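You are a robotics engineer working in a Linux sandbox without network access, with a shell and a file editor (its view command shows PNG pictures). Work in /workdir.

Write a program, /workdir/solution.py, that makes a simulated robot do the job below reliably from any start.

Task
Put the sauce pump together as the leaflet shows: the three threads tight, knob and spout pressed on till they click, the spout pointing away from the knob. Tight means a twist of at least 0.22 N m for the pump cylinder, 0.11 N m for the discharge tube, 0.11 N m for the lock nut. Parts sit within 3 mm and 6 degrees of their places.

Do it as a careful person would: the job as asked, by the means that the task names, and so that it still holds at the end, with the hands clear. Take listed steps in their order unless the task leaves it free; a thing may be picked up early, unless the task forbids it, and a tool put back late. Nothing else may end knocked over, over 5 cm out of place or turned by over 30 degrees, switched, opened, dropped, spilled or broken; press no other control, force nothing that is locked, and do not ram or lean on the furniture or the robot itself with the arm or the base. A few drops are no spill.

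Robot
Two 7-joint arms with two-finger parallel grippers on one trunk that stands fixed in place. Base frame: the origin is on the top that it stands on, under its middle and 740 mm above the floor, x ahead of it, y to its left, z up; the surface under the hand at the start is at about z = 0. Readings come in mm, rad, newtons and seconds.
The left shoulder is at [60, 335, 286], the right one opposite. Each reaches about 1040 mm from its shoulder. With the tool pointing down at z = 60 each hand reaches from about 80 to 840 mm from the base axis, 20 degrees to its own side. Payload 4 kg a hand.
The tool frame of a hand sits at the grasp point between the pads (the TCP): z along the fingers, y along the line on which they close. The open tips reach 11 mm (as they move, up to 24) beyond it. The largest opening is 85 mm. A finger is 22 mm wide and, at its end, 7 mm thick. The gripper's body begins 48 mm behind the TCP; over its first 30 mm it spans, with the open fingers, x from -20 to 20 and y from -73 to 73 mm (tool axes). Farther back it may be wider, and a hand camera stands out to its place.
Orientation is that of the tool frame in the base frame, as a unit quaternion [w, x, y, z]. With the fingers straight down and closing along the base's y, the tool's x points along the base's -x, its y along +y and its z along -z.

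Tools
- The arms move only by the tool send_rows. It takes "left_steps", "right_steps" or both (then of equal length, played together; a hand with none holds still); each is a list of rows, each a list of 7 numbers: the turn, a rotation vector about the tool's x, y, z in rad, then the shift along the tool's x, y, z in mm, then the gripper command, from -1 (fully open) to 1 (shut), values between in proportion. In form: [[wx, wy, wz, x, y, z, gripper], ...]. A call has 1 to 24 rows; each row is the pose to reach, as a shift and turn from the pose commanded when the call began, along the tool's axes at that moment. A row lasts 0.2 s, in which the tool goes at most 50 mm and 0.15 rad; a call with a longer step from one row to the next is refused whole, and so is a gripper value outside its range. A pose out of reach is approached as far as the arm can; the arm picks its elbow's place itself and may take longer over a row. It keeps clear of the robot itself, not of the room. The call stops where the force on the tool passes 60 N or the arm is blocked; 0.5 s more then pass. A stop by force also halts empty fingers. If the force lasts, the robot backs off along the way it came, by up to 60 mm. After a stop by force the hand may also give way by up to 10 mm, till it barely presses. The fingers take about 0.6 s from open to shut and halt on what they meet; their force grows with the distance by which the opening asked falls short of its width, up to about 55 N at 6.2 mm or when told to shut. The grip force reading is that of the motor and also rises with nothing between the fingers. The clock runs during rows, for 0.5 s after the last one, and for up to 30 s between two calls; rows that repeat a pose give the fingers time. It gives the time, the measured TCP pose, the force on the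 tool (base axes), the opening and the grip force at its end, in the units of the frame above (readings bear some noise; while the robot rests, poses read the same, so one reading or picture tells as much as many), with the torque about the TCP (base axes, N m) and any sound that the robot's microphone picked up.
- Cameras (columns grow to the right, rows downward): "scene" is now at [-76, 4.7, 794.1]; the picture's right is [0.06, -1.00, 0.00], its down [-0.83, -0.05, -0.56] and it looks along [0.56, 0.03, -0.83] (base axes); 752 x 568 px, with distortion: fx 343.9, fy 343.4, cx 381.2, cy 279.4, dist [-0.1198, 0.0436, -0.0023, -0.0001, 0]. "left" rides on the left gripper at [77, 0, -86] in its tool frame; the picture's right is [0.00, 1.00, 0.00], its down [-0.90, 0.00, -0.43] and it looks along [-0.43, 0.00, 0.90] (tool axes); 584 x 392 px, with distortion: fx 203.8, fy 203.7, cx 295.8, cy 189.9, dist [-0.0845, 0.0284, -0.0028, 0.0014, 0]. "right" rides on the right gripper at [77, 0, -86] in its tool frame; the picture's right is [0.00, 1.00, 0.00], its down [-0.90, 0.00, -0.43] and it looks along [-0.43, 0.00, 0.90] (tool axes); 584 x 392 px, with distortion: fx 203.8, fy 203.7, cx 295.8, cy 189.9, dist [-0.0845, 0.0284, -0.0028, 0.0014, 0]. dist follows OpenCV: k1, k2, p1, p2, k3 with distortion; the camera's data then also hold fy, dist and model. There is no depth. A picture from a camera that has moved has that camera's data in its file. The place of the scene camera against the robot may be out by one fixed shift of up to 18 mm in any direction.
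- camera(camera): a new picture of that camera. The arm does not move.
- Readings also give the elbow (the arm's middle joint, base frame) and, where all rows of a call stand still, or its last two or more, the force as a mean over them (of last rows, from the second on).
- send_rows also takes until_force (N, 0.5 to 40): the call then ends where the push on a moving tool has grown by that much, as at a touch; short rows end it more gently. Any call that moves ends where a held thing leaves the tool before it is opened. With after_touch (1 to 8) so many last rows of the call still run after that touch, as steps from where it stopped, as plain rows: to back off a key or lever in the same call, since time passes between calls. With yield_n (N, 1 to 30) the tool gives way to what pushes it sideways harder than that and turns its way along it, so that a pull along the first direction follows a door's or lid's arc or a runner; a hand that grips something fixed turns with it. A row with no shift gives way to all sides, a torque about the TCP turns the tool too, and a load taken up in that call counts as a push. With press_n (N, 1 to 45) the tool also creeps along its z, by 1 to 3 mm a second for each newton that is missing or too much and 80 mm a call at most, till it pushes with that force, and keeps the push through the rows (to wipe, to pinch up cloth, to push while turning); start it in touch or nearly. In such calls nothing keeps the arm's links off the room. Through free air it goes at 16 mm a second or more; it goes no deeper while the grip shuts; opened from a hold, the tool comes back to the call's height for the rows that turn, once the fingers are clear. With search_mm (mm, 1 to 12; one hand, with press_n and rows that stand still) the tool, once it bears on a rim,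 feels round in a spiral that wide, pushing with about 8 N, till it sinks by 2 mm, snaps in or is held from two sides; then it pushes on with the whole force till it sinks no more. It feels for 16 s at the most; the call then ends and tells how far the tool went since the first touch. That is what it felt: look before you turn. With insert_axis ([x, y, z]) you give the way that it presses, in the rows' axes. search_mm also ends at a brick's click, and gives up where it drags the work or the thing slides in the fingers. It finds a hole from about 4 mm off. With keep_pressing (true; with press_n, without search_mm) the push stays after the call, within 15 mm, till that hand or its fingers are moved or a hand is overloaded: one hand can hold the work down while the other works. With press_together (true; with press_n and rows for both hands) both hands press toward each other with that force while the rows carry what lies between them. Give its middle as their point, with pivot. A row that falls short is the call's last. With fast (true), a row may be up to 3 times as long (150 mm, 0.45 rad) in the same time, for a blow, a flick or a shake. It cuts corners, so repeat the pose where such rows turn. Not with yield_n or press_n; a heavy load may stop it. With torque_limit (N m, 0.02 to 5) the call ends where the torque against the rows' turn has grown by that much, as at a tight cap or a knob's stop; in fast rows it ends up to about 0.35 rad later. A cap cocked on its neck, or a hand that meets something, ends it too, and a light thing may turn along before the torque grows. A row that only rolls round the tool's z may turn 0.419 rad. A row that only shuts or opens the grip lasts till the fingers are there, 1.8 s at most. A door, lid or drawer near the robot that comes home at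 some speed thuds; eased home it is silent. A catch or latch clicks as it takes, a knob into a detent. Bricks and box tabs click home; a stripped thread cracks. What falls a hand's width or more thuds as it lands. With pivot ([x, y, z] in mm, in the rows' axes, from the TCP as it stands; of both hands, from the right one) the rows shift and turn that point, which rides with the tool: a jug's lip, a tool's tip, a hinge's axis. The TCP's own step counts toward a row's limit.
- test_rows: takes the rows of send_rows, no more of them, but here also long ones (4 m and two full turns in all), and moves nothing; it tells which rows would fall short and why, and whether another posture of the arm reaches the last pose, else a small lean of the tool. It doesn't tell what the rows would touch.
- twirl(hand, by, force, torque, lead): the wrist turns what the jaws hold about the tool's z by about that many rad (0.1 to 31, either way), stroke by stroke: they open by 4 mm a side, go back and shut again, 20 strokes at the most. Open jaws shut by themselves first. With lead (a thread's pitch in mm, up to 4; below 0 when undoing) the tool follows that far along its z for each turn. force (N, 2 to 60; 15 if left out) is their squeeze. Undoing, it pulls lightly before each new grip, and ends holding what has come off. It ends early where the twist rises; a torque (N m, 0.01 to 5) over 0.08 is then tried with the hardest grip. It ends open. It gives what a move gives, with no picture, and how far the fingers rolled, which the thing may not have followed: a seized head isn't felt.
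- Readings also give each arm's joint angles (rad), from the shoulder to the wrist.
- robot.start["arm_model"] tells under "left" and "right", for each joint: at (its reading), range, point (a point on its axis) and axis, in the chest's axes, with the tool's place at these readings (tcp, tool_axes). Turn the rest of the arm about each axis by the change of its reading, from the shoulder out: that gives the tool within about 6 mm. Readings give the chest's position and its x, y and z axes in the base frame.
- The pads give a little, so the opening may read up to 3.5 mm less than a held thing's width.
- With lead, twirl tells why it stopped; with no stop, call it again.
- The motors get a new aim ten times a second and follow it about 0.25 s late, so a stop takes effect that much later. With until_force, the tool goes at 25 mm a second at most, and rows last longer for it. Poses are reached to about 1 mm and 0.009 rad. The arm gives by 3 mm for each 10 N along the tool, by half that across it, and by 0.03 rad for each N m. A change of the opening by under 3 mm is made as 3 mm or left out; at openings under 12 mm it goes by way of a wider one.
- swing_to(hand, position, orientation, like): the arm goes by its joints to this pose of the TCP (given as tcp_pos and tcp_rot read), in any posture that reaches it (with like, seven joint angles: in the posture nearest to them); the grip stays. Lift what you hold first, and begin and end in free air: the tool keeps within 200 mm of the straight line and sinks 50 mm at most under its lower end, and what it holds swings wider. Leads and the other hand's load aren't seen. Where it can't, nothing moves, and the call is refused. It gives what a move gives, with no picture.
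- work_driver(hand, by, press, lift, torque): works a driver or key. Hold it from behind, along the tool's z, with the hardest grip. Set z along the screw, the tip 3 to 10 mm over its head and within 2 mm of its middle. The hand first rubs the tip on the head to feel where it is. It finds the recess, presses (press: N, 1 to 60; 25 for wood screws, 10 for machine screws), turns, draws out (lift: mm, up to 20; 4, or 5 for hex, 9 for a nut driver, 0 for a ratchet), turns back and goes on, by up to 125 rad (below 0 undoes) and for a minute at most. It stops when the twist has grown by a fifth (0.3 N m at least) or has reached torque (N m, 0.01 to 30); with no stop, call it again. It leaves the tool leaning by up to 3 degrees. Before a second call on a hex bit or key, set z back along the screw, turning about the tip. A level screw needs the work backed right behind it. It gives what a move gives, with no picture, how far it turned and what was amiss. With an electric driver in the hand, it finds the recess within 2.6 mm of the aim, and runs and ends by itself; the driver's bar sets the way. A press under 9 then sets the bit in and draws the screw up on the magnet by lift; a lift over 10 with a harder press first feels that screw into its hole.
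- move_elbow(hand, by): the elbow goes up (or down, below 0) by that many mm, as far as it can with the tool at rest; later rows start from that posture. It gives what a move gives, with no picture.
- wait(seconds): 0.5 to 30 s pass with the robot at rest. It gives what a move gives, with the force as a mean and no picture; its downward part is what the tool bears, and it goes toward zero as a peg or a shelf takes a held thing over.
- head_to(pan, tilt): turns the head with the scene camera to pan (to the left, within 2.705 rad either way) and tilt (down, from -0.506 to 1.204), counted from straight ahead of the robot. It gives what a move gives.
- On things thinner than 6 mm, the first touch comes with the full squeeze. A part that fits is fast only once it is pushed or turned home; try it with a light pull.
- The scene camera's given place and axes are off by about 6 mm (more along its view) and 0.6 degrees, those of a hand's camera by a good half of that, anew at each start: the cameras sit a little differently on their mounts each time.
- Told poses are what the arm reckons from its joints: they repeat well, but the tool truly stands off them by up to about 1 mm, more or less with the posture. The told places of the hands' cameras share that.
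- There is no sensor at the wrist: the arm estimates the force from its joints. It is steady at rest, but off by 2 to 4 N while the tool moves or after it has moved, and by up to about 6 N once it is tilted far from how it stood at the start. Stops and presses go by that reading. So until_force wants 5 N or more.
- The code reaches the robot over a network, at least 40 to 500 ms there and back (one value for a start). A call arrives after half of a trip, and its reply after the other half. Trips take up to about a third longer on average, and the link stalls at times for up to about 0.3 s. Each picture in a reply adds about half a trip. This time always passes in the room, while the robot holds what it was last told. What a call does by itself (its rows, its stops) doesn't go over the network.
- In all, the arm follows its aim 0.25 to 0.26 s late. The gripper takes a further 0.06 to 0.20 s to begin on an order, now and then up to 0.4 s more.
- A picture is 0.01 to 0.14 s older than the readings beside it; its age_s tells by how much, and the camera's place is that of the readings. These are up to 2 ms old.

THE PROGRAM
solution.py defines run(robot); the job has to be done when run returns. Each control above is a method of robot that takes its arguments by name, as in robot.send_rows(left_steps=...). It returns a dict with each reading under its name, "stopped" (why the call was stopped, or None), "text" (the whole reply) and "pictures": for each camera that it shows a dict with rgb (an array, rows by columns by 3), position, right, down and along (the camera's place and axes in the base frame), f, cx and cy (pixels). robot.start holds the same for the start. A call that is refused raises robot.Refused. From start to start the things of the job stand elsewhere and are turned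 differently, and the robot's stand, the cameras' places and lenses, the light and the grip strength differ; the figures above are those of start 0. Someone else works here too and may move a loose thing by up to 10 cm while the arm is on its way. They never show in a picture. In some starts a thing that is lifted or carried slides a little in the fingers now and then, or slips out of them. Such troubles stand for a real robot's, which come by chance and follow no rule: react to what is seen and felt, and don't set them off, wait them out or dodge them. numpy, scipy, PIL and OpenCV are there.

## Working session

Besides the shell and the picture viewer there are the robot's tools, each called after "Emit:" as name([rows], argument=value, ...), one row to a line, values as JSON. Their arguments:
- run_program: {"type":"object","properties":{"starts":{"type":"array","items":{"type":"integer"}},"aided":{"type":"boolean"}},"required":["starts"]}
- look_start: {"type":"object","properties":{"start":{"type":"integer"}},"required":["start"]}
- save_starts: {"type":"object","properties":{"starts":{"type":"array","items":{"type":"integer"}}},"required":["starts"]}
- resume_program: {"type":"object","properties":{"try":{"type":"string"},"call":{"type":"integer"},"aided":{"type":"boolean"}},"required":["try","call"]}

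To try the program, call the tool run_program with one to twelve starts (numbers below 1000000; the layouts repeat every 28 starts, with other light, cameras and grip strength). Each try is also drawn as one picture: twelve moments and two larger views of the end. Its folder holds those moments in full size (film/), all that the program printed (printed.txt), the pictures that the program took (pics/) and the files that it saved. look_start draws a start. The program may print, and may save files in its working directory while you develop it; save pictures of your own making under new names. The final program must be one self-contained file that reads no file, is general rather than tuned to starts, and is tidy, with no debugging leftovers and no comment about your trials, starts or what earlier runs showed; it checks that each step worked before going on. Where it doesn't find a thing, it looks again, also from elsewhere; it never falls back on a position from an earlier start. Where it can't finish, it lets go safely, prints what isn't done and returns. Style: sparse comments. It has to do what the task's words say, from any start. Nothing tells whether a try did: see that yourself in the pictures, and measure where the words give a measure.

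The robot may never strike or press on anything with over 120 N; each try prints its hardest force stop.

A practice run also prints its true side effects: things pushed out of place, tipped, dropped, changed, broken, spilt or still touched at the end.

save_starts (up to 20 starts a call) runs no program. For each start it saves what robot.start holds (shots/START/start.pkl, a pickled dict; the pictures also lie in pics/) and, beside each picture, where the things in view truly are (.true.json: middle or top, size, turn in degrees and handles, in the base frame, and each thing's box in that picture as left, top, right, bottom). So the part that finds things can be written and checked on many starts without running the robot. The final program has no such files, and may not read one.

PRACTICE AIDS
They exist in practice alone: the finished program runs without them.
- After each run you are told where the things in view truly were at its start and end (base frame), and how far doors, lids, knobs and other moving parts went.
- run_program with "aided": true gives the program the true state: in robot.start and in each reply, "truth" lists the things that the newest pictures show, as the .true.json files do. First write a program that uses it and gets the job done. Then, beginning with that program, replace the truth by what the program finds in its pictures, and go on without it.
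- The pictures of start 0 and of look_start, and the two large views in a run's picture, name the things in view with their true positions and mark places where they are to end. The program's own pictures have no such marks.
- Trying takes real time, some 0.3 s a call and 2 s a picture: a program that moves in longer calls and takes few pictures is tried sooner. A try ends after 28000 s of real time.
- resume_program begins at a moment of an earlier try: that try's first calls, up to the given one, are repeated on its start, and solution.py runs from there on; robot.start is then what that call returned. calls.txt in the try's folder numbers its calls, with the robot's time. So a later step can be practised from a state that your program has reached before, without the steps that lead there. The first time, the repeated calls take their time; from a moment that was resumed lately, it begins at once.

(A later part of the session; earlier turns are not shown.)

Emit:
run_program(starts=[12,13,14,15,16,17,18,19,20,21,22,23], aided=true)

```text
start 12: the program ran to its end; ended at 1865 s after 1200 calls; force stops 0; side effects: none; picture: runs/048_start12/film.png
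truly, at the start (base frame, mm): large valve ball middle [484.0, -5.0, 20.0], turned -151.0 degrees; small valve ball middle [530.0, -49.0, 19.0], turned -97.0 degrees; cylinder seal middle [651.0, -99.0, 23.0], turned 135.0 degrees; plunger middle [738.0, -118.0, 96.0], turned 171.0 degrees; bridge plate middle [435.0, 159.0, 24.0], turned 135.0 degrees; guide bush middle [559.0, -244.0, 20.0], turned -34.0 degrees; gauging collar middle [752.0, -179.0, 22.0], turned 135.0 degrees; gauging collar middle [706.0, -225.0, 22.0], turned 135.0 degrees; return spring middle [581.0, 49.0, 37.0], turned -128.0 degrees; spring washer middle [516.0, 36.0, 24.0], turned 135.0 degrees; pump cylinder middle [536.0, -177.0, 33.0], turned -149.0 degrees; discharge tube middle [234.0, 41.0, 23.0], turned -177.0 degrees; lock nut middle [547.0, 87.0, 18.0], turned -74.0 degrees; pump knob middle [330.0, -54.0, 28.0], turned 177.0 degrees; pump spout middle [441.0, -152.0, 21.0], turned 9.0 degrees; sauce pump leaflet middle [244.0, -205.0, 133.0], turned 135.0 degrees
truly, at the end (base frame, mm): cylinder seal middle [506.0, -95.0, 28.0], turned 147.0 degrees; plunger middle [507.0, -95.0, 134.0], turned 123.0 degrees; bridge plate middle [490.0, -77.0, 119.0], turned 132.0 degrees; guide bush middle [506.0, -95.0, 124.0], turned -10.0 degrees; gauging collar middle [507.0, -94.0, 146.0], turned 180.0 degrees; gauging collar middle [507.0, -94.0, 136.0], turned 160.0 degrees; return spring middle [507.0, -93.0, 176.0], turned -107.0 degrees; spring washer middle [507.0, -95.0, 203.0], turned 110.0 degrees; pump cylinder middle [506.0, -95.0, 73.0], turned -110.0 degrees; discharge tube middle [465.0, -49.0, 94.0], turned 7.0 degrees; lock nut middle [465.0, -49.0, 127.0], turned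 -60.0 degrees; pump knob middle [507.0, -95.0, 224.0], turned 74.0 degrees; pump spout middle [447.0, -28.0, 171.0], turned 130.0 degrees
discharge tube: the discharge tube slipped from the fingers
discharge tube: the discharge tube slipped from the fingers
plunger: the plunger slipped from the fingers
the second collar is hard to see on the pump, but lies nowhere else
DONE

start 13: the program ran to its end; ended at 1760 s after 1023 calls; force stops 0; side effects: none; picture: runs/048_start13/film.png
truly, at the start (base frame, mm): large valve ball middle [612.0, 122.0, 20.0], turned -28.0 degrees; small valve ball middle [528.0, 164.0, 19.0], turned 15.0 degrees; cylinder seal middle [651.0, -28.0, 23.0], turned 135.0 degrees; plunger middle [548.0, -354.0, 11.0], turned -48.0 degrees; bridge plate middle [435.0, 230.0, 24.0], turned 135.0 degrees; guide bush middle [494.0, -147.0, 20.0], turned 92.0 degrees; gauging collar middle [752.0, -108.0, 22.0], turned 135.0 degrees; gauging collar middle [706.0, -154.0, 22.0], turned 135.0 degrees; return spring middle [515.0, 46.0, 37.0], turned 45.0 degrees; spring washer middle [516.0, 106.0, 24.0], turned 135.0 degrees; pump cylinder middle [442.0, -71.0, 32.0], turned 144.0 degrees; discharge tube middle [236.0, 125.0, 23.0], turned -177.0 degrees; lock nut middle [383.0, -40.0, 18.0], turned -21.0 degrees; pump knob middle [382.0, 89.0, 28.0], turned 88.0 degrees; pump spout middle [346.0, 23.0, 19.0], turned 50.0 degrees; sauce pump leaflet middle [258.0, -163.0, 133.0], turned 139.0 degrees
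truly, at the end (base frame, mm): cylinder seal middle [506.0, -30.0, 28.0], turned 58.0 degrees; plunger middle [507.0, -29.0, 134.0], turned 180.0 degrees; bridge plate middle [490.0, -11.0, 119.0], turned 133.0 degrees; guide bush middle [507.0, -29.0, 124.0], turned 70.0 degrees; gauging collar middle [507.0, -29.0, 146.0], turned 111.0 degrees; gauging collar middle [507.0, -29.0, 136.0], turned -175.0 degrees; return spring middle [508.0, -29.0, 176.0], turned -23.0 degrees; spring washer middle [507.0, -29.0, 203.0], turned 113.0 degrees; pump cylinder middle [506.0, -30.0, 73.0], turned -19.0 degrees; discharge tube middle [464.0, 15.0, 94.0], turned 32.0 degrees; lock nut middle [464.0, 15.0, 127.0], turned 57.0 degrees; pump knob middle [507.0, -29.0, 224.0], turned 62.0 degrees; pump spout middle [344.0, 22.0, 16.0], turned 54.0 degrees
spout: no hand can take the spout
spout: no hand can take the spout
spout: no hand can take the spout
spout: no hand can take the spout
spout: no hand can take the spout
spout: no hand can take the spout
 g
    try: r=f(s,*a,**k)
           ~^^^^^^^^^^
  File "solution.py", line 2075, in carry_out
    raise Trouble(f"the {name} could not be mounted")
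<run_path>.Trouble: the spout could not be mounted

start 14: the program ran to its end; ended at 1731 s after 994 calls; force stops 0; side effects: none; picture: runs/048_start14/film.png
truly, at the start (base frame, mm): large valve ball middle [658.0, 30.0, 20.0], turned 15.0 degrees; small valve ball middle [648.0, -88.0, 19.0], turned -36.0 degrees; cylinder seal middle [686.0, -63.0, 23.0], turned 135.0 degrees; plunger middle [599.0, -34.0, 96.0], turned -137.0 degrees; bridge plate middle [470.0, 195.0, 24.0], turned 135.0 degrees; guide bush middle [794.0, -88.0, 20.0], turned -81.0 degrees; gauging collar middle [787.0, -143.0, 22.0], turned 135.0 degrees; gauging collar middle [741.0, -189.0, 22.0], turned 135.0 degrees; return spring middle [855.0, -76.0, 8.0], turned 139.0 degrees; spring washer middle [552.0, 71.0, 24.0], turned 135.0 degrees; pump cylinder middle [612.0, 102.0, 32.0], turned -99.0 degrees; discharge tube middle [311.0, 131.0, 25.0], turned 132.0 degrees; lock nut middle [539.0, -209.0, 14.0], turned -32.0 degrees; pump knob middle [392.0, 127.0, 28.0], turned -130.0 degrees; pump spout middle [458.0, -102.0, 20.0], turned 19.0 degrees; sauce pump leaflet middle [295.0, -194.0, 133.0], turned 132.0 degrees
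truly, at the end (base frame, mm): cylinder seal middle [541.0, -61.0, 28.0], turned 144.0 degrees; plunger middle [541.0, -61.0, 134.0], turned -142.0 degrees; bridge plate middle [525.0, -43.0, 119.0], turned 130.0 degrees; guide bush middle [541.0, -61.0, 124.0], turned -108.0 degrees; gauging collar middle [542.0, -61.0, 146.0], turned 107.0 degrees; gauging collar middle [542.0, -61.0, 136.0], turned -175.0 degrees; return spring middle [541.0, -63.0, 176.0], turned -71.0 degrees; spring washer middle [542.0, -61.0, 203.0], turned 134.0 degrees; pump cylinder middle [541.0, -60.0, 73.0], turned -97.0 degrees; discharge tube middle [501.0, -13.0, 94.0], turned -61.0 degrees; lock nut middle [501.0, -13.0, 127.0], turned -129.0 degrees; pump knob middle [541.0, -61.0, 224.0], turned -135.0 degrees; pump spout middle [453.0, -103.0, 19.0], turned 24.0 degrees
spout: no hand can take the spout
spout: no hand can take the spout
spout: no hand can take the spout
spout: no hand can take the spout
spout: no hand can take the spout
spout: no hand can take the spout
 g
    try: r=f(s,*a,**k)
           ~^^^^^^^^^^
  File "solution.py", line 2075, in carry_out
    raise Trouble(f"the {name} could not be mounted")
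<run_path>.Trouble: the spout could not be mounted

start 15: the program ran to its end; ended at 1607 s after 956 calls; force stops 0; side effects: none; picture: runs/048_start15/film.png
truly, at the start (base frame, mm): large valve ball middle [605.0, -152.0, 20.0], turned -60.0 degrees; small valve ball middle [644.0, -241.0, 19.0], turned -175.0 degrees; cylinder seal middle [651.0, -28.0, 23.0], turned 135.0 degrees; plunger middle [578.0, -224.0, 96.0], turned 58.0 degrees; bridge plate middle [435.0, 230.0, 24.0], turned 135.0 degrees; guide bush middle [578.0, 4.0, 20.0], turned 112.0 degrees; gauging collar middle [752.0, -108.0, 22.0], turned 135.0 degrees; gauging collar middle [706.0, -154.0, 22.0], turned 135.0 degrees; return spring middle [649.0, -148.0, 37.0], turned 23.0 degrees; spring washer middle [516.0, 106.0, 24.0], turned 135.0 degrees; pump cylinder middle [520.0, -175.0, 32.0], turned 136.0 degrees; discharge tube middle [526.0, 56.0, 25.0], turned 56.0 degrees; lock nut middle [571.0, -99.0, 18.0], turned -169.0 degrees; pump knob middle [568.0, 147.0, 28.0], turned 157.0 degrees; pump spout middle [288.0, 78.0, 18.0], turned 73.0 degrees; sauce pump leaflet middle [282.0, -175.0, 133.0], turned 130.0 degrees
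truly, at the end (base frame, mm): cylinder seal middle [506.0, -27.0, 28.0], turned 124.0 degrees; plunger middle [506.0, -26.0, 134.0], turned 90.0 degrees; bridge plate middle [493.0, -5.0, 119.0], turned 122.0 degrees; guide bush middle [506.0, -26.0, 124.0], turned 147.0 degrees; gauging collar middle [506.0, -26.0, 146.0], turned -155.0 degrees; gauging collar middle [506.0, -26.0, 136.0], turned 126.0 degrees; return spring middle [507.0, -27.0, 176.0], turned 56.0 degrees; spring washer middle [506.0, -26.0, 203.0], turned 145.0 degrees; pump cylinder middle [505.0, -26.0, 73.0], turned -117.0 degrees; discharge tube middle [472.0, 26.0, 94.0], turned -90.0 degrees; lock nut middle [472.0, 26.0, 127.0], turned 36.0 degrees; pump knob middle [506.0, -26.0, 224.0], turned 145.0 degrees; pump spout middle [289.0, 78.0, 18.0], turned 73.0 degrees
cylinder: the left arm found no way to [365. 157. 110.]
spout: no hand can take the spout
spout: no hand can take the spout
spout: no hand can take the spout
spout: no hand can take the spout
spout: no hand can take the spout
spout: no hand can take the spout
 g
    try: r=f(s,*a,**k)
           ~^^^^^^^^^^
  File "solution.py", line 2075, in carry_out
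    raise Trouble(f"the {name} could not be mounted")
<run_path>.Trouble: the spout could not be mounted

start 16: the program ran to its end; ended at 1074 s after 509 calls; force stops 0; side effects: none; picture: runs/048_start16/film.png
truly, at the start (base frame, mm): large valve ball middle [560.0, -170.0, 20.0], turned -177.0 degrees; cylinder seal middle [686.0, -64.0, 23.0], turned 135.0 degrees; plunger middle [646.0, 42.0, 96.0], turned 11.0 degrees; bridge plate middle [470.0, 194.0, 24.0], turned 135.0 degrees; guide bush middle [802.0, -207.0, 13.0], turned -138.0 degrees; gauging collar middle [787.0, -144.0, 22.0], turned 135.0 degrees; gauging collar middle [741.0, -190.0, 22.0], turned 135.0 degrees; return spring middle [414.0, -66.0, 37.0], turned 48.0 degrees; spring washer middle [552.0, 71.0, 24.0], turned 135.0 degrees; pump cylinder middle [506.0, -134.0, 33.0], turned 45.0 degrees; discharge tube middle [386.0, 112.0, 25.0], turned 71.0 degrees; lock nut middle [318.0, 1.0, 13.0], turned 128.0 degrees; pump knob middle [317.0, 155.0, 28.0], turned 111.0 degrees; pump spout middle [531.0, 107.0, 21.0], turned 62.0 degrees; sauce pump leaflet middle [361.0, -245.0, 133.0], turned 138.0 degrees; pump body middle [520.0, -46.0, 25.0], turned 135.0 degrees
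truly, at the end (base frame, mm): cylinder seal middle [540.0, -59.0, 28.0], turned 61.0 degrees; plunger middle [540.0, -59.0, 134.0], turned 10.0 degrees; bridge plate middle [524.0, -42.0, 119.0], turned 134.0 degrees; guide bush middle [802.0, -207.0, 13.0], turned -138.0 degrees; gauging collar middle [787.0, -143.0, 22.0], turned 135.0 degrees; gauging collar middle [741.0, -189.0, 22.0], turned 135.0 degrees; return spring middle [414.0, -65.0, 37.0], turned 48.0 degrees; spring washer middle [552.0, 71.0, 24.0], turned 135.0 degrees; pump cylinder middle [539.0, -59.0, 73.0], turned 100.0 degrees; discharge tube middle [496.0, -15.0, 94.0], turned -56.0 degrees; lock nut middle [318.0, 1.0, 13.0], turned 128.0 degrees; pump knob middle [318.0, 155.0, 28.0], turned 111.0 degrees; pump spout middle [532.0, 108.0, 21.0], turned 62.0 degrees; sauce pump leaflet middle [361.0, -245.0, 133.0], turned 138.0 degrees
lock nut: no hand can take the lock nut
lock nut: no hand can take the lock nut
lock nut: no hand can take the lock nut
lock nut: no hand can take the lock nut
lock nut: no hand can take the lock nut
lock nut: no hand can take the lock nut
    try: r=f(s,*a,**k)
           ~^^^^^^^^^^
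  File "solution.py", line 2075, in carry_out
    raise Trouble(f"the {name} could not be mounted")
<run_path>.Trouble: the lock nut could not be mounted

start 17: the program ran to its end; ended at 1955 s after 1141 calls; force stops 0; side effects: none; picture: runs/048_start17/film.png
truly, at the start (base frame, mm): large valve ball middle [429.0, 159.0, 20.0], turned -129.0 degrees; small valve ball middle [680.0, -154.0, 19.0], turned -179.0 degrees; cylinder seal middle [671.0, -28.0, 23.0], turned 135.0 degrees; plunger middle [606.0, 0.0, 96.0], turned -83.0 degrees; bridge plate middle [455.0, 230.0, 24.0], turned 135.0 degrees; guide bush middle [574.0, -72.0, 20.0], turned 58.0 degrees; gauging collar middle [772.0, -108.0, 22.0], turned 135.0 degrees; gauging collar middle [726.0, -154.0, 22.0], turned 135.0 degrees; return spring middle [562.0, -121.0, 37.0], turned 108.0 degrees; spring washer middle [536.0, 106.0, 24.0], turned 135.0 degrees; pump cylinder middle [600.0, -161.0, 33.0], turned 148.0 degrees; discharge tube middle [505.0, -147.0, 23.0], turned -115.0 degrees; lock nut middle [501.0, 129.0, 18.0], turned -153.0 degrees; pump knob middle [424.0, 50.0, 28.0], turned 51.0 degrees; pump spout middle [276.0, 73.0, 16.0], turned -4.0 degrees; pump drying board middle [536.0, 21.0, 13.0], turned 135.0 degrees
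truly, at the end (base frame, mm): cylinder seal middle [528.0, -26.0, 28.0], turned -122.0 degrees; plunger middle [528.0, -27.0, 134.0], turned -106.0 degrees; bridge plate middle [510.0, -9.0, 119.0], turned 132.0 degrees; guide bush middle [528.0, -27.0, 124.0], turned -9.0 degrees; gauging collar middle [528.0, -27.0, 146.0], turned -155.0 degrees; gauging collar middle [528.0, -26.0, 136.0], turned -175.0 degrees; return spring middle [528.0, -29.0, 176.0], turned 103.0 degrees; spring washer middle [538.0, 107.0, 24.0], turned 135.0 degrees; pump cylinder middle [528.0, -26.0, 73.0], turned -172.0 degrees; discharge tube middle [485.0, 19.0, 94.0], turned -142.0 degrees; lock nut middle [485.0, 19.0, 127.0], turned -163.0 degrees; pump knob middle [425.0, 50.0, 28.0], turned 51.0 degrees; pump spout middle [276.0, 73.0, 16.0], turned -5.0 degrees; sauce pump leaflet middle [367.0, -253.0, 133.0], turned 134.0 degrees
white ball: the white ball slipped from the fingers
spring: the spring is not on the pump
spring: the spring is not to be found
spring: the spring is not to be found
spring: the spring is not to be found
spring: the spring is not to be found
spring: the spring is not to be found
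g
    try: r=f(s,*a,**k)
           ~^^^^^^^^^^
  File "solution.py", line 2075, in carry_out
    raise Trouble(f"the {name} could not be mounted")
<run_path>.Trouble: the spring could not be mounted

start 18: the program ran to its end; ended at 2308 s after 1214 calls; force stops 0; side effects: none; picture: runs/048_start18/film.png
truly, at the start (base frame, mm): large valve ball middle [629.0, 87.0, 20.0], turned 116.0 degrees; small valve ball middle [523.0, -152.0, 19.0], turned -36.0 degrees; cylinder seal middle [580.0, 43.0, 23.0], turned 135.0 degrees; plunger middle [485.0, -123.0, 96.0], turned -106.0 degrees; bridge plate middle [364.0, 301.0, 24.0], turned 135.0 degrees; guide bush middle [556.0, -218.0, 13.0], turned 44.0 degrees; gauging collar middle [681.0, -37.0, 22.0], turned 135.0 degrees; gauging collar middle [635.0, -83.0, 22.0], turned 135.0 degrees; return spring middle [508.0, 213.0, 37.0], turned -109.0 degrees; spring washer middle [445.0, 177.0, 24.0], turned 135.0 degrees; pump cylinder middle [699.0, 22.0, 32.0], turned 123.0 degrees; discharge tube middle [500.0, -29.0, 25.0], turned 80.0 degrees; lock nut middle [358.0, 137.0, 18.0], turned 93.0 degrees; pump knob middle [372.0, -22.0, 28.0], turned 83.0 degrees; pump spout middle [272.0, 237.0, 21.0], turned -18.0 degrees; sauce pump leaflet middle [259.0, -167.0, 133.0], turned 141.0 degrees
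truly, at the end (base frame, mm): cylinder seal middle [437.0, 44.0, 28.0], turned 148.0 degrees; plunger middle [436.0, 44.0, 134.0], turned -106.0 degrees; bridge plate middle [420.0, 62.0, 119.0], turned 133.0 degrees; guide bush middle [436.0, 44.0, 124.0], turned 90.0 degrees; gauging collar middle [436.0, 43.0, 146.0], turned 138.0 degrees; gauging collar middle [436.0, 44.0, 136.0], turned 135.0 degrees; return spring middle [436.0, 45.0, 176.0], turned -160.0 degrees; spring washer middle [446.0, 177.0, 24.0], turned 135.0 degrees; pump cylinder middle [436.0, 44.0, 73.0], turned 132.0 degrees; discharge tube middle [393.0, 89.0, 94.0], turned 33.0 degrees; lock nut middle [393.0, 89.0, 127.0], turned 18.0 degrees; pump knob middle [373.0, -22.0, 28.0], turned 83.0 degrees; pump spout middle [273.0, 237.0, 21.0], turned -18.0 degrees
white ball: the white ball slipped from the fingers
blue ball: the blue ball slipped from the fingers
cylinder: the cylinder slipped from the fingers
spring: the spring is not on the pump
spring: the spring is not to be found
spring: the spring is not to be found
spring: the spring is not to be found
spring: the spring is not to be found
spring: the spring is not to be found
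g
    try: r=f(s,*a,**k)
           ~^^^^^^^^^^
  File "solution.py", line 2075, in carry_out
    raise Trouble(f"the {name} could not be mounted")
<run_path>.Trouble: the spring could not be mounted

start 19: the program ran to its end; ended at 2323 s after 1251 calls; force stops 0; side effects: none; picture: runs/048_start19/film.png
truly, at the start (base frame, mm): large valve ball middle [507.0, -101.0, 20.0], turned -151.0 degrees; small valve ball middle [378.0, 42.0, 19.0], turned -21.0 degrees; cylinder seal middle [651.0, -28.0, 23.0], turned 135.0 degrees; plunger middle [709.0, 17.0, 96.0], turned -70.0 degrees; bridge plate middle [435.0, 230.0, 24.0], turned 135.0 degrees; guide bush middle [673.0, -253.0, 13.0], turned 63.0 degrees; gauging collar middle [752.0, -108.0, 22.0], turned 135.0 degrees; gauging collar middle [706.0, -154.0, 22.0], turned 135.0 degrees; return spring middle [676.0, -198.0, 37.0], turned -8.0 degrees; spring washer middle [516.0, 106.0, 24.0], turned 135.0 degrees; pump cylinder middle [598.0, -102.0, 33.0], turned 104.0 degrees; discharge tube middle [639.0, 101.0, 23.0], turned 112.0 degrees; lock nut middle [399.0, 81.0, 18.0], turned -5.0 degrees; pump knob middle [368.0, 182.0, 28.0], turned 144.0 degrees; pump spout middle [308.0, 61.0, 20.0], turned 40.0 degrees; sauce pump leaflet middle [270.0, -194.0, 133.0], turned 128.0 degrees
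truly, at the end (base frame, mm): cylinder seal middle [508.0, -31.0, 28.0], turned -126.0 degrees; plunger middle [508.0, -31.0, 134.0], turned -74.0 degrees; bridge plate middle [493.0, -13.0, 119.0], turned 131.0 degrees; guide bush middle [508.0, -31.0, 124.0], turned 160.0 degrees; gauging collar middle [508.0, -31.0, 146.0], turned 106.0 degrees; gauging collar middle [508.0, -31.0, 136.0], turned -133.0 degrees; return spring middle [508.0, -30.0, 176.0], turned 8.0 degrees; spring washer middle [508.0, -31.0, 203.0], turned 151.0 degrees; pump cylinder middle [507.0, -31.0, 73.0], turned 42.0 degrees; discharge tube middle [467.0, 16.0, 94.0], turned 165.0 degrees; lock nut middle [467.0, 16.0, 127.0], turned -59.0 degrees; pump knob middle [508.0, -31.0, 224.0], turned 96.0 degrees; pump spout middle [448.0, 37.0, 171.0], turned 131.0 degrees
guide bush: the guide bush is not to be found
guide bush: the guide bush is not to be found
guide bush: the guide bush is not to be found
guide bush: the guide bush is not to be found
DONE

start 20: the program ran to its end; ended at 970 s after 500 calls; force stops 0; side effects: none; picture: runs/048_start20/film.png
truly, at the start (base frame, mm): large valve ball middle [626.0, 54.0, 20.0], turned -12.0 degrees; small valve ball middle [431.0, -49.0, 19.0], turned -132.0 degrees; cylinder seal middle [651.0, -28.0, 23.0], turned 135.0 degrees; plunger middle [609.0, -71.0, 96.0], turned -154.0 degrees; bridge plate middle [435.0, 230.0, 24.0], turned 135.0 degrees; guide bush middle [529.0, -202.0, 13.0], turned 62.0 degrees; gauging collar middle [752.0, -108.0, 22.0], turned 135.0 degrees; gauging collar middle [706.0, -154.0, 22.0], turned 135.0 degrees; return spring middle [351.0, 4.0, 37.0], turned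 16.0 degrees; spring washer middle [516.0, 106.0, 24.0], turned 135.0 degrees; pump cylinder middle [773.0, -51.0, 33.0], turned -104.0 degrees; discharge tube middle [268.0, 90.0, 23.0], turned -104.0 degrees; lock nut middle [297.0, 22.0, 13.0], turned -42.0 degrees; pump knob middle [329.0, 237.0, 28.0], turned -159.0 degrees; pump spout middle [371.0, 131.0, 21.0], turned 135.0 degrees; sauce pump leaflet middle [361.0, -254.0, 133.0], turned 130.0 degrees
truly, at the end (base frame, mm): cylinder seal middle [503.0, -24.0, 28.0], turned -180.0 degrees; plunger middle [503.0, -25.0, 134.0], turned -132.0 degrees; bridge plate middle [485.0, -7.0, 119.0], turned 134.0 degrees; guide bush middle [528.0, -202.0, 12.0], turned 63.0 degrees; gauging collar middle [752.0, -108.0, 22.0], turned 135.0 degrees; gauging collar middle [706.0, -154.0, 22.0], turned 135.0 degrees; return spring middle [351.0, 5.0, 37.0], turned 16.0 degrees; spring washer middle [517.0, 107.0, 24.0], turned 135.0 degrees; pump cylinder middle [503.0, -25.0, 73.0], turned -35.0 degrees; discharge tube middle [459.0, 20.0, 94.0], turned -34.0 degrees; lock nut middle [297.0, 22.0, 13.0], turned -42.0 degrees; pump knob middle [329.0, 237.0, 28.0], turned -159.0 degrees; pump spout middle [371.0, 131.0, 21.0], turned 135.0 degrees; sauce pump leaflet middle [361.0, -254.0, 133.0], turned 130.0 degrees
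lock nut: no hand can take the lock nut
lock nut: no hand can take the lock nut
lock nut: no hand can take the lock nut
lock nut: no hand can take the lock nut
lock nut: no hand can take the lock nut
lock nut: no hand can take the lock nut
    try: r=f(s,*a,**k)
           ~^^^^^^^^^^
  File "solution.py", line 2075, in carry_out
    raise Trouble(f"the {name} could not be mounted")
<run_path>.Trouble: the lock nut could not be mounted

start 21: the program ran to its end; ended at 2077 s after 1414 calls; force stops 0; side effects: none; picture: runs/048_start21/film.png
truly, at the start (base frame, mm): large valve ball middle [583.0, -248.0, 20.0], turned -168.0 degrees; small valve ball middle [620.0, -190.0, 19.0], turned 58.0 degrees; cylinder seal middle [580.0, -28.0, 23.0], turned 135.0 degrees; plunger middle [471.0, -188.0, 96.0], turned 61.0 degrees; bridge plate middle [364.0, 230.0, 24.0], turned 135.0 degrees; guide bush middle [730.0, -80.0, 20.0], turned -168.0 degrees; gauging collar middle [681.0, -108.0, 22.0], turned 135.0 degrees; gauging collar middle [635.0, -154.0, 22.0], turned 135.0 degrees; return spring middle [422.0, 168.0, 37.0], turned 18.0 degrees; spring washer middle [445.0, 106.0, 24.0], turned 135.0 degrees; pump cylinder middle [309.0, -16.0, 33.0], turned 17.0 degrees; discharge tube middle [476.0, 182.0, 23.0], turned 75.0 degrees; lock nut middle [184.0, 96.0, 18.0], turned -40.0 degrees; pump knob middle [233.0, 203.0, 28.0], turned 89.0 degrees; pump spout middle [537.0, 118.0, 18.0], turned -60.0 degrees; pump drying board middle [445.0, 21.0, 13.0], turned 135.0 degrees
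truly, at the end (base frame, mm): cylinder seal middle [434.0, -29.0, 28.0], turned 147.0 degrees; plunger middle [434.0, -27.0, 134.0], turned 105.0 degrees; bridge plate middle [418.0, -9.0, 119.0], turned 135.0 degrees; guide bush middle [434.0, -27.0, 124.0], turned -117.0 degrees; gauging collar middle [434.0, -27.0, 146.0], turned -177.0 degrees; gauging collar middle [434.0, -27.0, 136.0], turned 159.0 degrees; return spring middle [435.0, -27.0, 176.0], turned 7.0 degrees; spring washer middle [434.0, -26.0, 203.0], turned 96.0 degrees; pump cylinder middle [434.0, -28.0, 73.0], turned 113.0 degrees; discharge tube middle [391.0, 17.0, 94.0], turned 9.0 degrees; lock nut middle [391.0, 17.0, 127.0], turned -70.0 degrees; pump knob middle [434.0, -27.0, 224.0], turned -35.0 degrees; pump spout middle [371.0, 37.0, 171.0], turned 135.0 degrees
the second collar is hard to see on the pump, but lies nowhere else
the spring is hard to see on the pump, but lies nowhere else
knob: the fingers missed the knob
DONE

start 22: the program ran to its end; ended at 1739 s after 1010 calls; force stops 0; side effects: none; picture: runs/048_start22/film.png
truly, at the start (base frame, mm): large valve ball middle [540.0, 40.0, 20.0], turned 113.0 degrees; small valve ball middle [498.0, 118.0, 19.0], turned -158.0 degrees; cylinder seal middle [615.0, -63.0, 23.0], turned 135.0 degrees; plunger middle [488.0, -213.0, 96.0], turned 98.0 degrees; bridge plate middle [399.0, 195.0, 24.0], turned 135.0 degrees; guide bush middle [566.0, -107.0, 20.0], turned -134.0 degrees; gauging collar middle [716.0, -143.0, 22.0], turned 135.0 degrees; gauging collar middle [670.0, -189.0, 22.0], turned 135.0 degrees; return spring middle [796.0, -121.0, 25.0], turned 63.0 degrees; spring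 washer middle [481.0, 71.0, 24.0], turned 135.0 degrees; pump cylinder middle [622.0, -276.0, 32.0], turned 81.0 degrees; discharge tube middle [331.0, -16.0, 23.0], turned 144.0 degrees; lock nut middle [453.0, -153.0, 18.0], turned 24.0 degrees; pump knob middle [287.0, 33.0, 28.0], turned -23.0 degrees; pump spout middle [178.0, 95.0, 13.0], turned -55.0 degrees; sauce pump leaflet middle [239.0, -226.0, 133.0], turned 128.0 degrees
truly, at the end (base frame, mm): cylinder seal middle [469.0, -61.0, 28.0], turned 148.0 degrees; plunger middle [470.0, -61.0, 134.0], turned 141.0 degrees; bridge plate middle [454.0, -43.0, 119.0], turned 132.0 degrees; guide bush middle [469.0, -61.0, 124.0], turned -117.0 degrees; gauging collar middle [469.0, -61.0, 146.0], turned 107.0 degrees; gauging collar middle [469.0, -61.0, 136.0], turned 158.0 degrees; return spring middle [470.0, -61.0, 176.0], turned 126.0 degrees; spring washer middle [469.0, -61.0, 203.0], turned 81.0 degrees; pump cylinder middle [470.0, -61.0, 73.0], turned 7.0 degrees; discharge tube middle [427.0, -15.0, 94.0], turned -58.0 degrees; lock nut middle [427.0, -15.0, 127.0], turned 40.0 degrees; pump knob middle [470.0, -61.0, 224.0], turned -48.0 degrees; pump spout middle [409.0, 6.0, 171.0], turned 132.0 degrees
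spout: no hand can take the spout
DONE

start 23: the program ran to its end; ended at 2200 s after 1148 calls; force stops 0; side effects: none; picture: runs/048_start23/film.png
truly, at the start (base frame, mm): large valve ball middle [649.0, -254.0, 20.0], turned 179.0 degrees; small valve ball middle [531.0, 188.0, 19.0], turned -29.0 degrees; cylinder seal middle [651.0, -28.0, 23.0], turned 135.0 degrees; plunger middle [747.0, -12.0, 96.0], turned -84.0 degrees; bridge plate middle [435.0, 230.0, 24.0], turned 135.0 degrees; guide bush middle [680.0, 30.0, 20.0], turned -126.0 degrees; gauging collar middle [752.0, -108.0, 22.0], turned 135.0 degrees; gauging collar middle [706.0, -154.0, 22.0], turned 135.0 degrees; return spring middle [564.0, -61.0, 37.0], turned 3.0 degrees; spring washer middle [516.0, 106.0, 24.0], turned 135.0 degrees; pump cylinder middle [648.0, 109.0, 29.0], turned -3.0 degrees; discharge tube middle [561.0, -1.0, 25.0], turned -146.0 degrees; lock nut middle [371.0, -3.0, 18.0], turned -4.0 degrees; pump knob middle [343.0, 202.0, 28.0], turned 135.0 degrees; pump spout middle [319.0, 149.0, 21.0], turned -122.0 degrees; sauce pump leaflet middle [263.0, -186.0, 133.0], turned 137.0 degrees
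truly, at the end (base frame, mm): cylinder seal middle [486.0, -38.0, 28.0], turned 102.0 degrees; plunger middle [487.0, -37.0, 134.0], turned -140.0 degrees; bridge plate middle [475.0, -17.0, 119.0], turned 117.0 degrees; guide bush middle [487.0, -37.0, 124.0], turned -171.0 degrees; gauging collar middle [487.0, -37.0, 146.0], turned 89.0 degrees; gauging collar middle [487.0, -37.0, 136.0], turned 117.0 degrees; return spring middle [488.0, -37.0, 176.0], turned 52.0 degrees; spring washer middle [487.0, -37.0, 203.0], turned 75.0 degrees; pump cylinder middle [487.0, -38.0, 73.0], turned -104.0 degrees; discharge tube middle [457.0, 17.0, 94.0], turned -121.0 degrees; lock nut middle [457.0, 17.0, 127.0], turned -31.0 degrees; pump knob middle [487.0, -37.0, 224.0], turned 76.0 degrees; pump spout middle [443.0, 41.0, 171.0], turned 119.0 degrees
spout: the spout slipped from the fingers
spout: the spout slipped from the fingers
DONE
```

```bash
cd /workdir && ls && wc -l src/*.py && cat lg.sh
```

```text
build.py
cal.py
dv.py
ed.py
exp
lg.sh
lib.py
log.txt
m.txt
mk
mk.py
mock.py
off.py
pics
runs
shots
solution.py
src
src_bak_046
src_bak_047
start0
t1.py
t10.py
t11.py
t12.py
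t2.py
t3.py
t4.py
t5.py
t6.py
t7.py
t8.py
t9.py
t_a.py
t_cal.py
t_g.py
t_m.py
t_p.py
t_sp.py
th.py
tr.py
truths.json
up.py
v
    80 src/a_base.py
    77 src/b_kin.py
   111 src/c_collide.py
   235 src/d_arm.py
   118 src/e_shapes.py
   247 src/f_vision.py
   175 src/g_parts.py
   181 src/h_search.py
   198 src/i_bench.py
   247 src/j_handling.py
   413 src/k_steps.py
  2082 total
#!/bin/bash
cat runs/*$1/log.txt | sed -E 's/\.0([],) ])/\1/g; s/ +/ /g; s/np.float64//g' | cut -c1-${2:-230}
```

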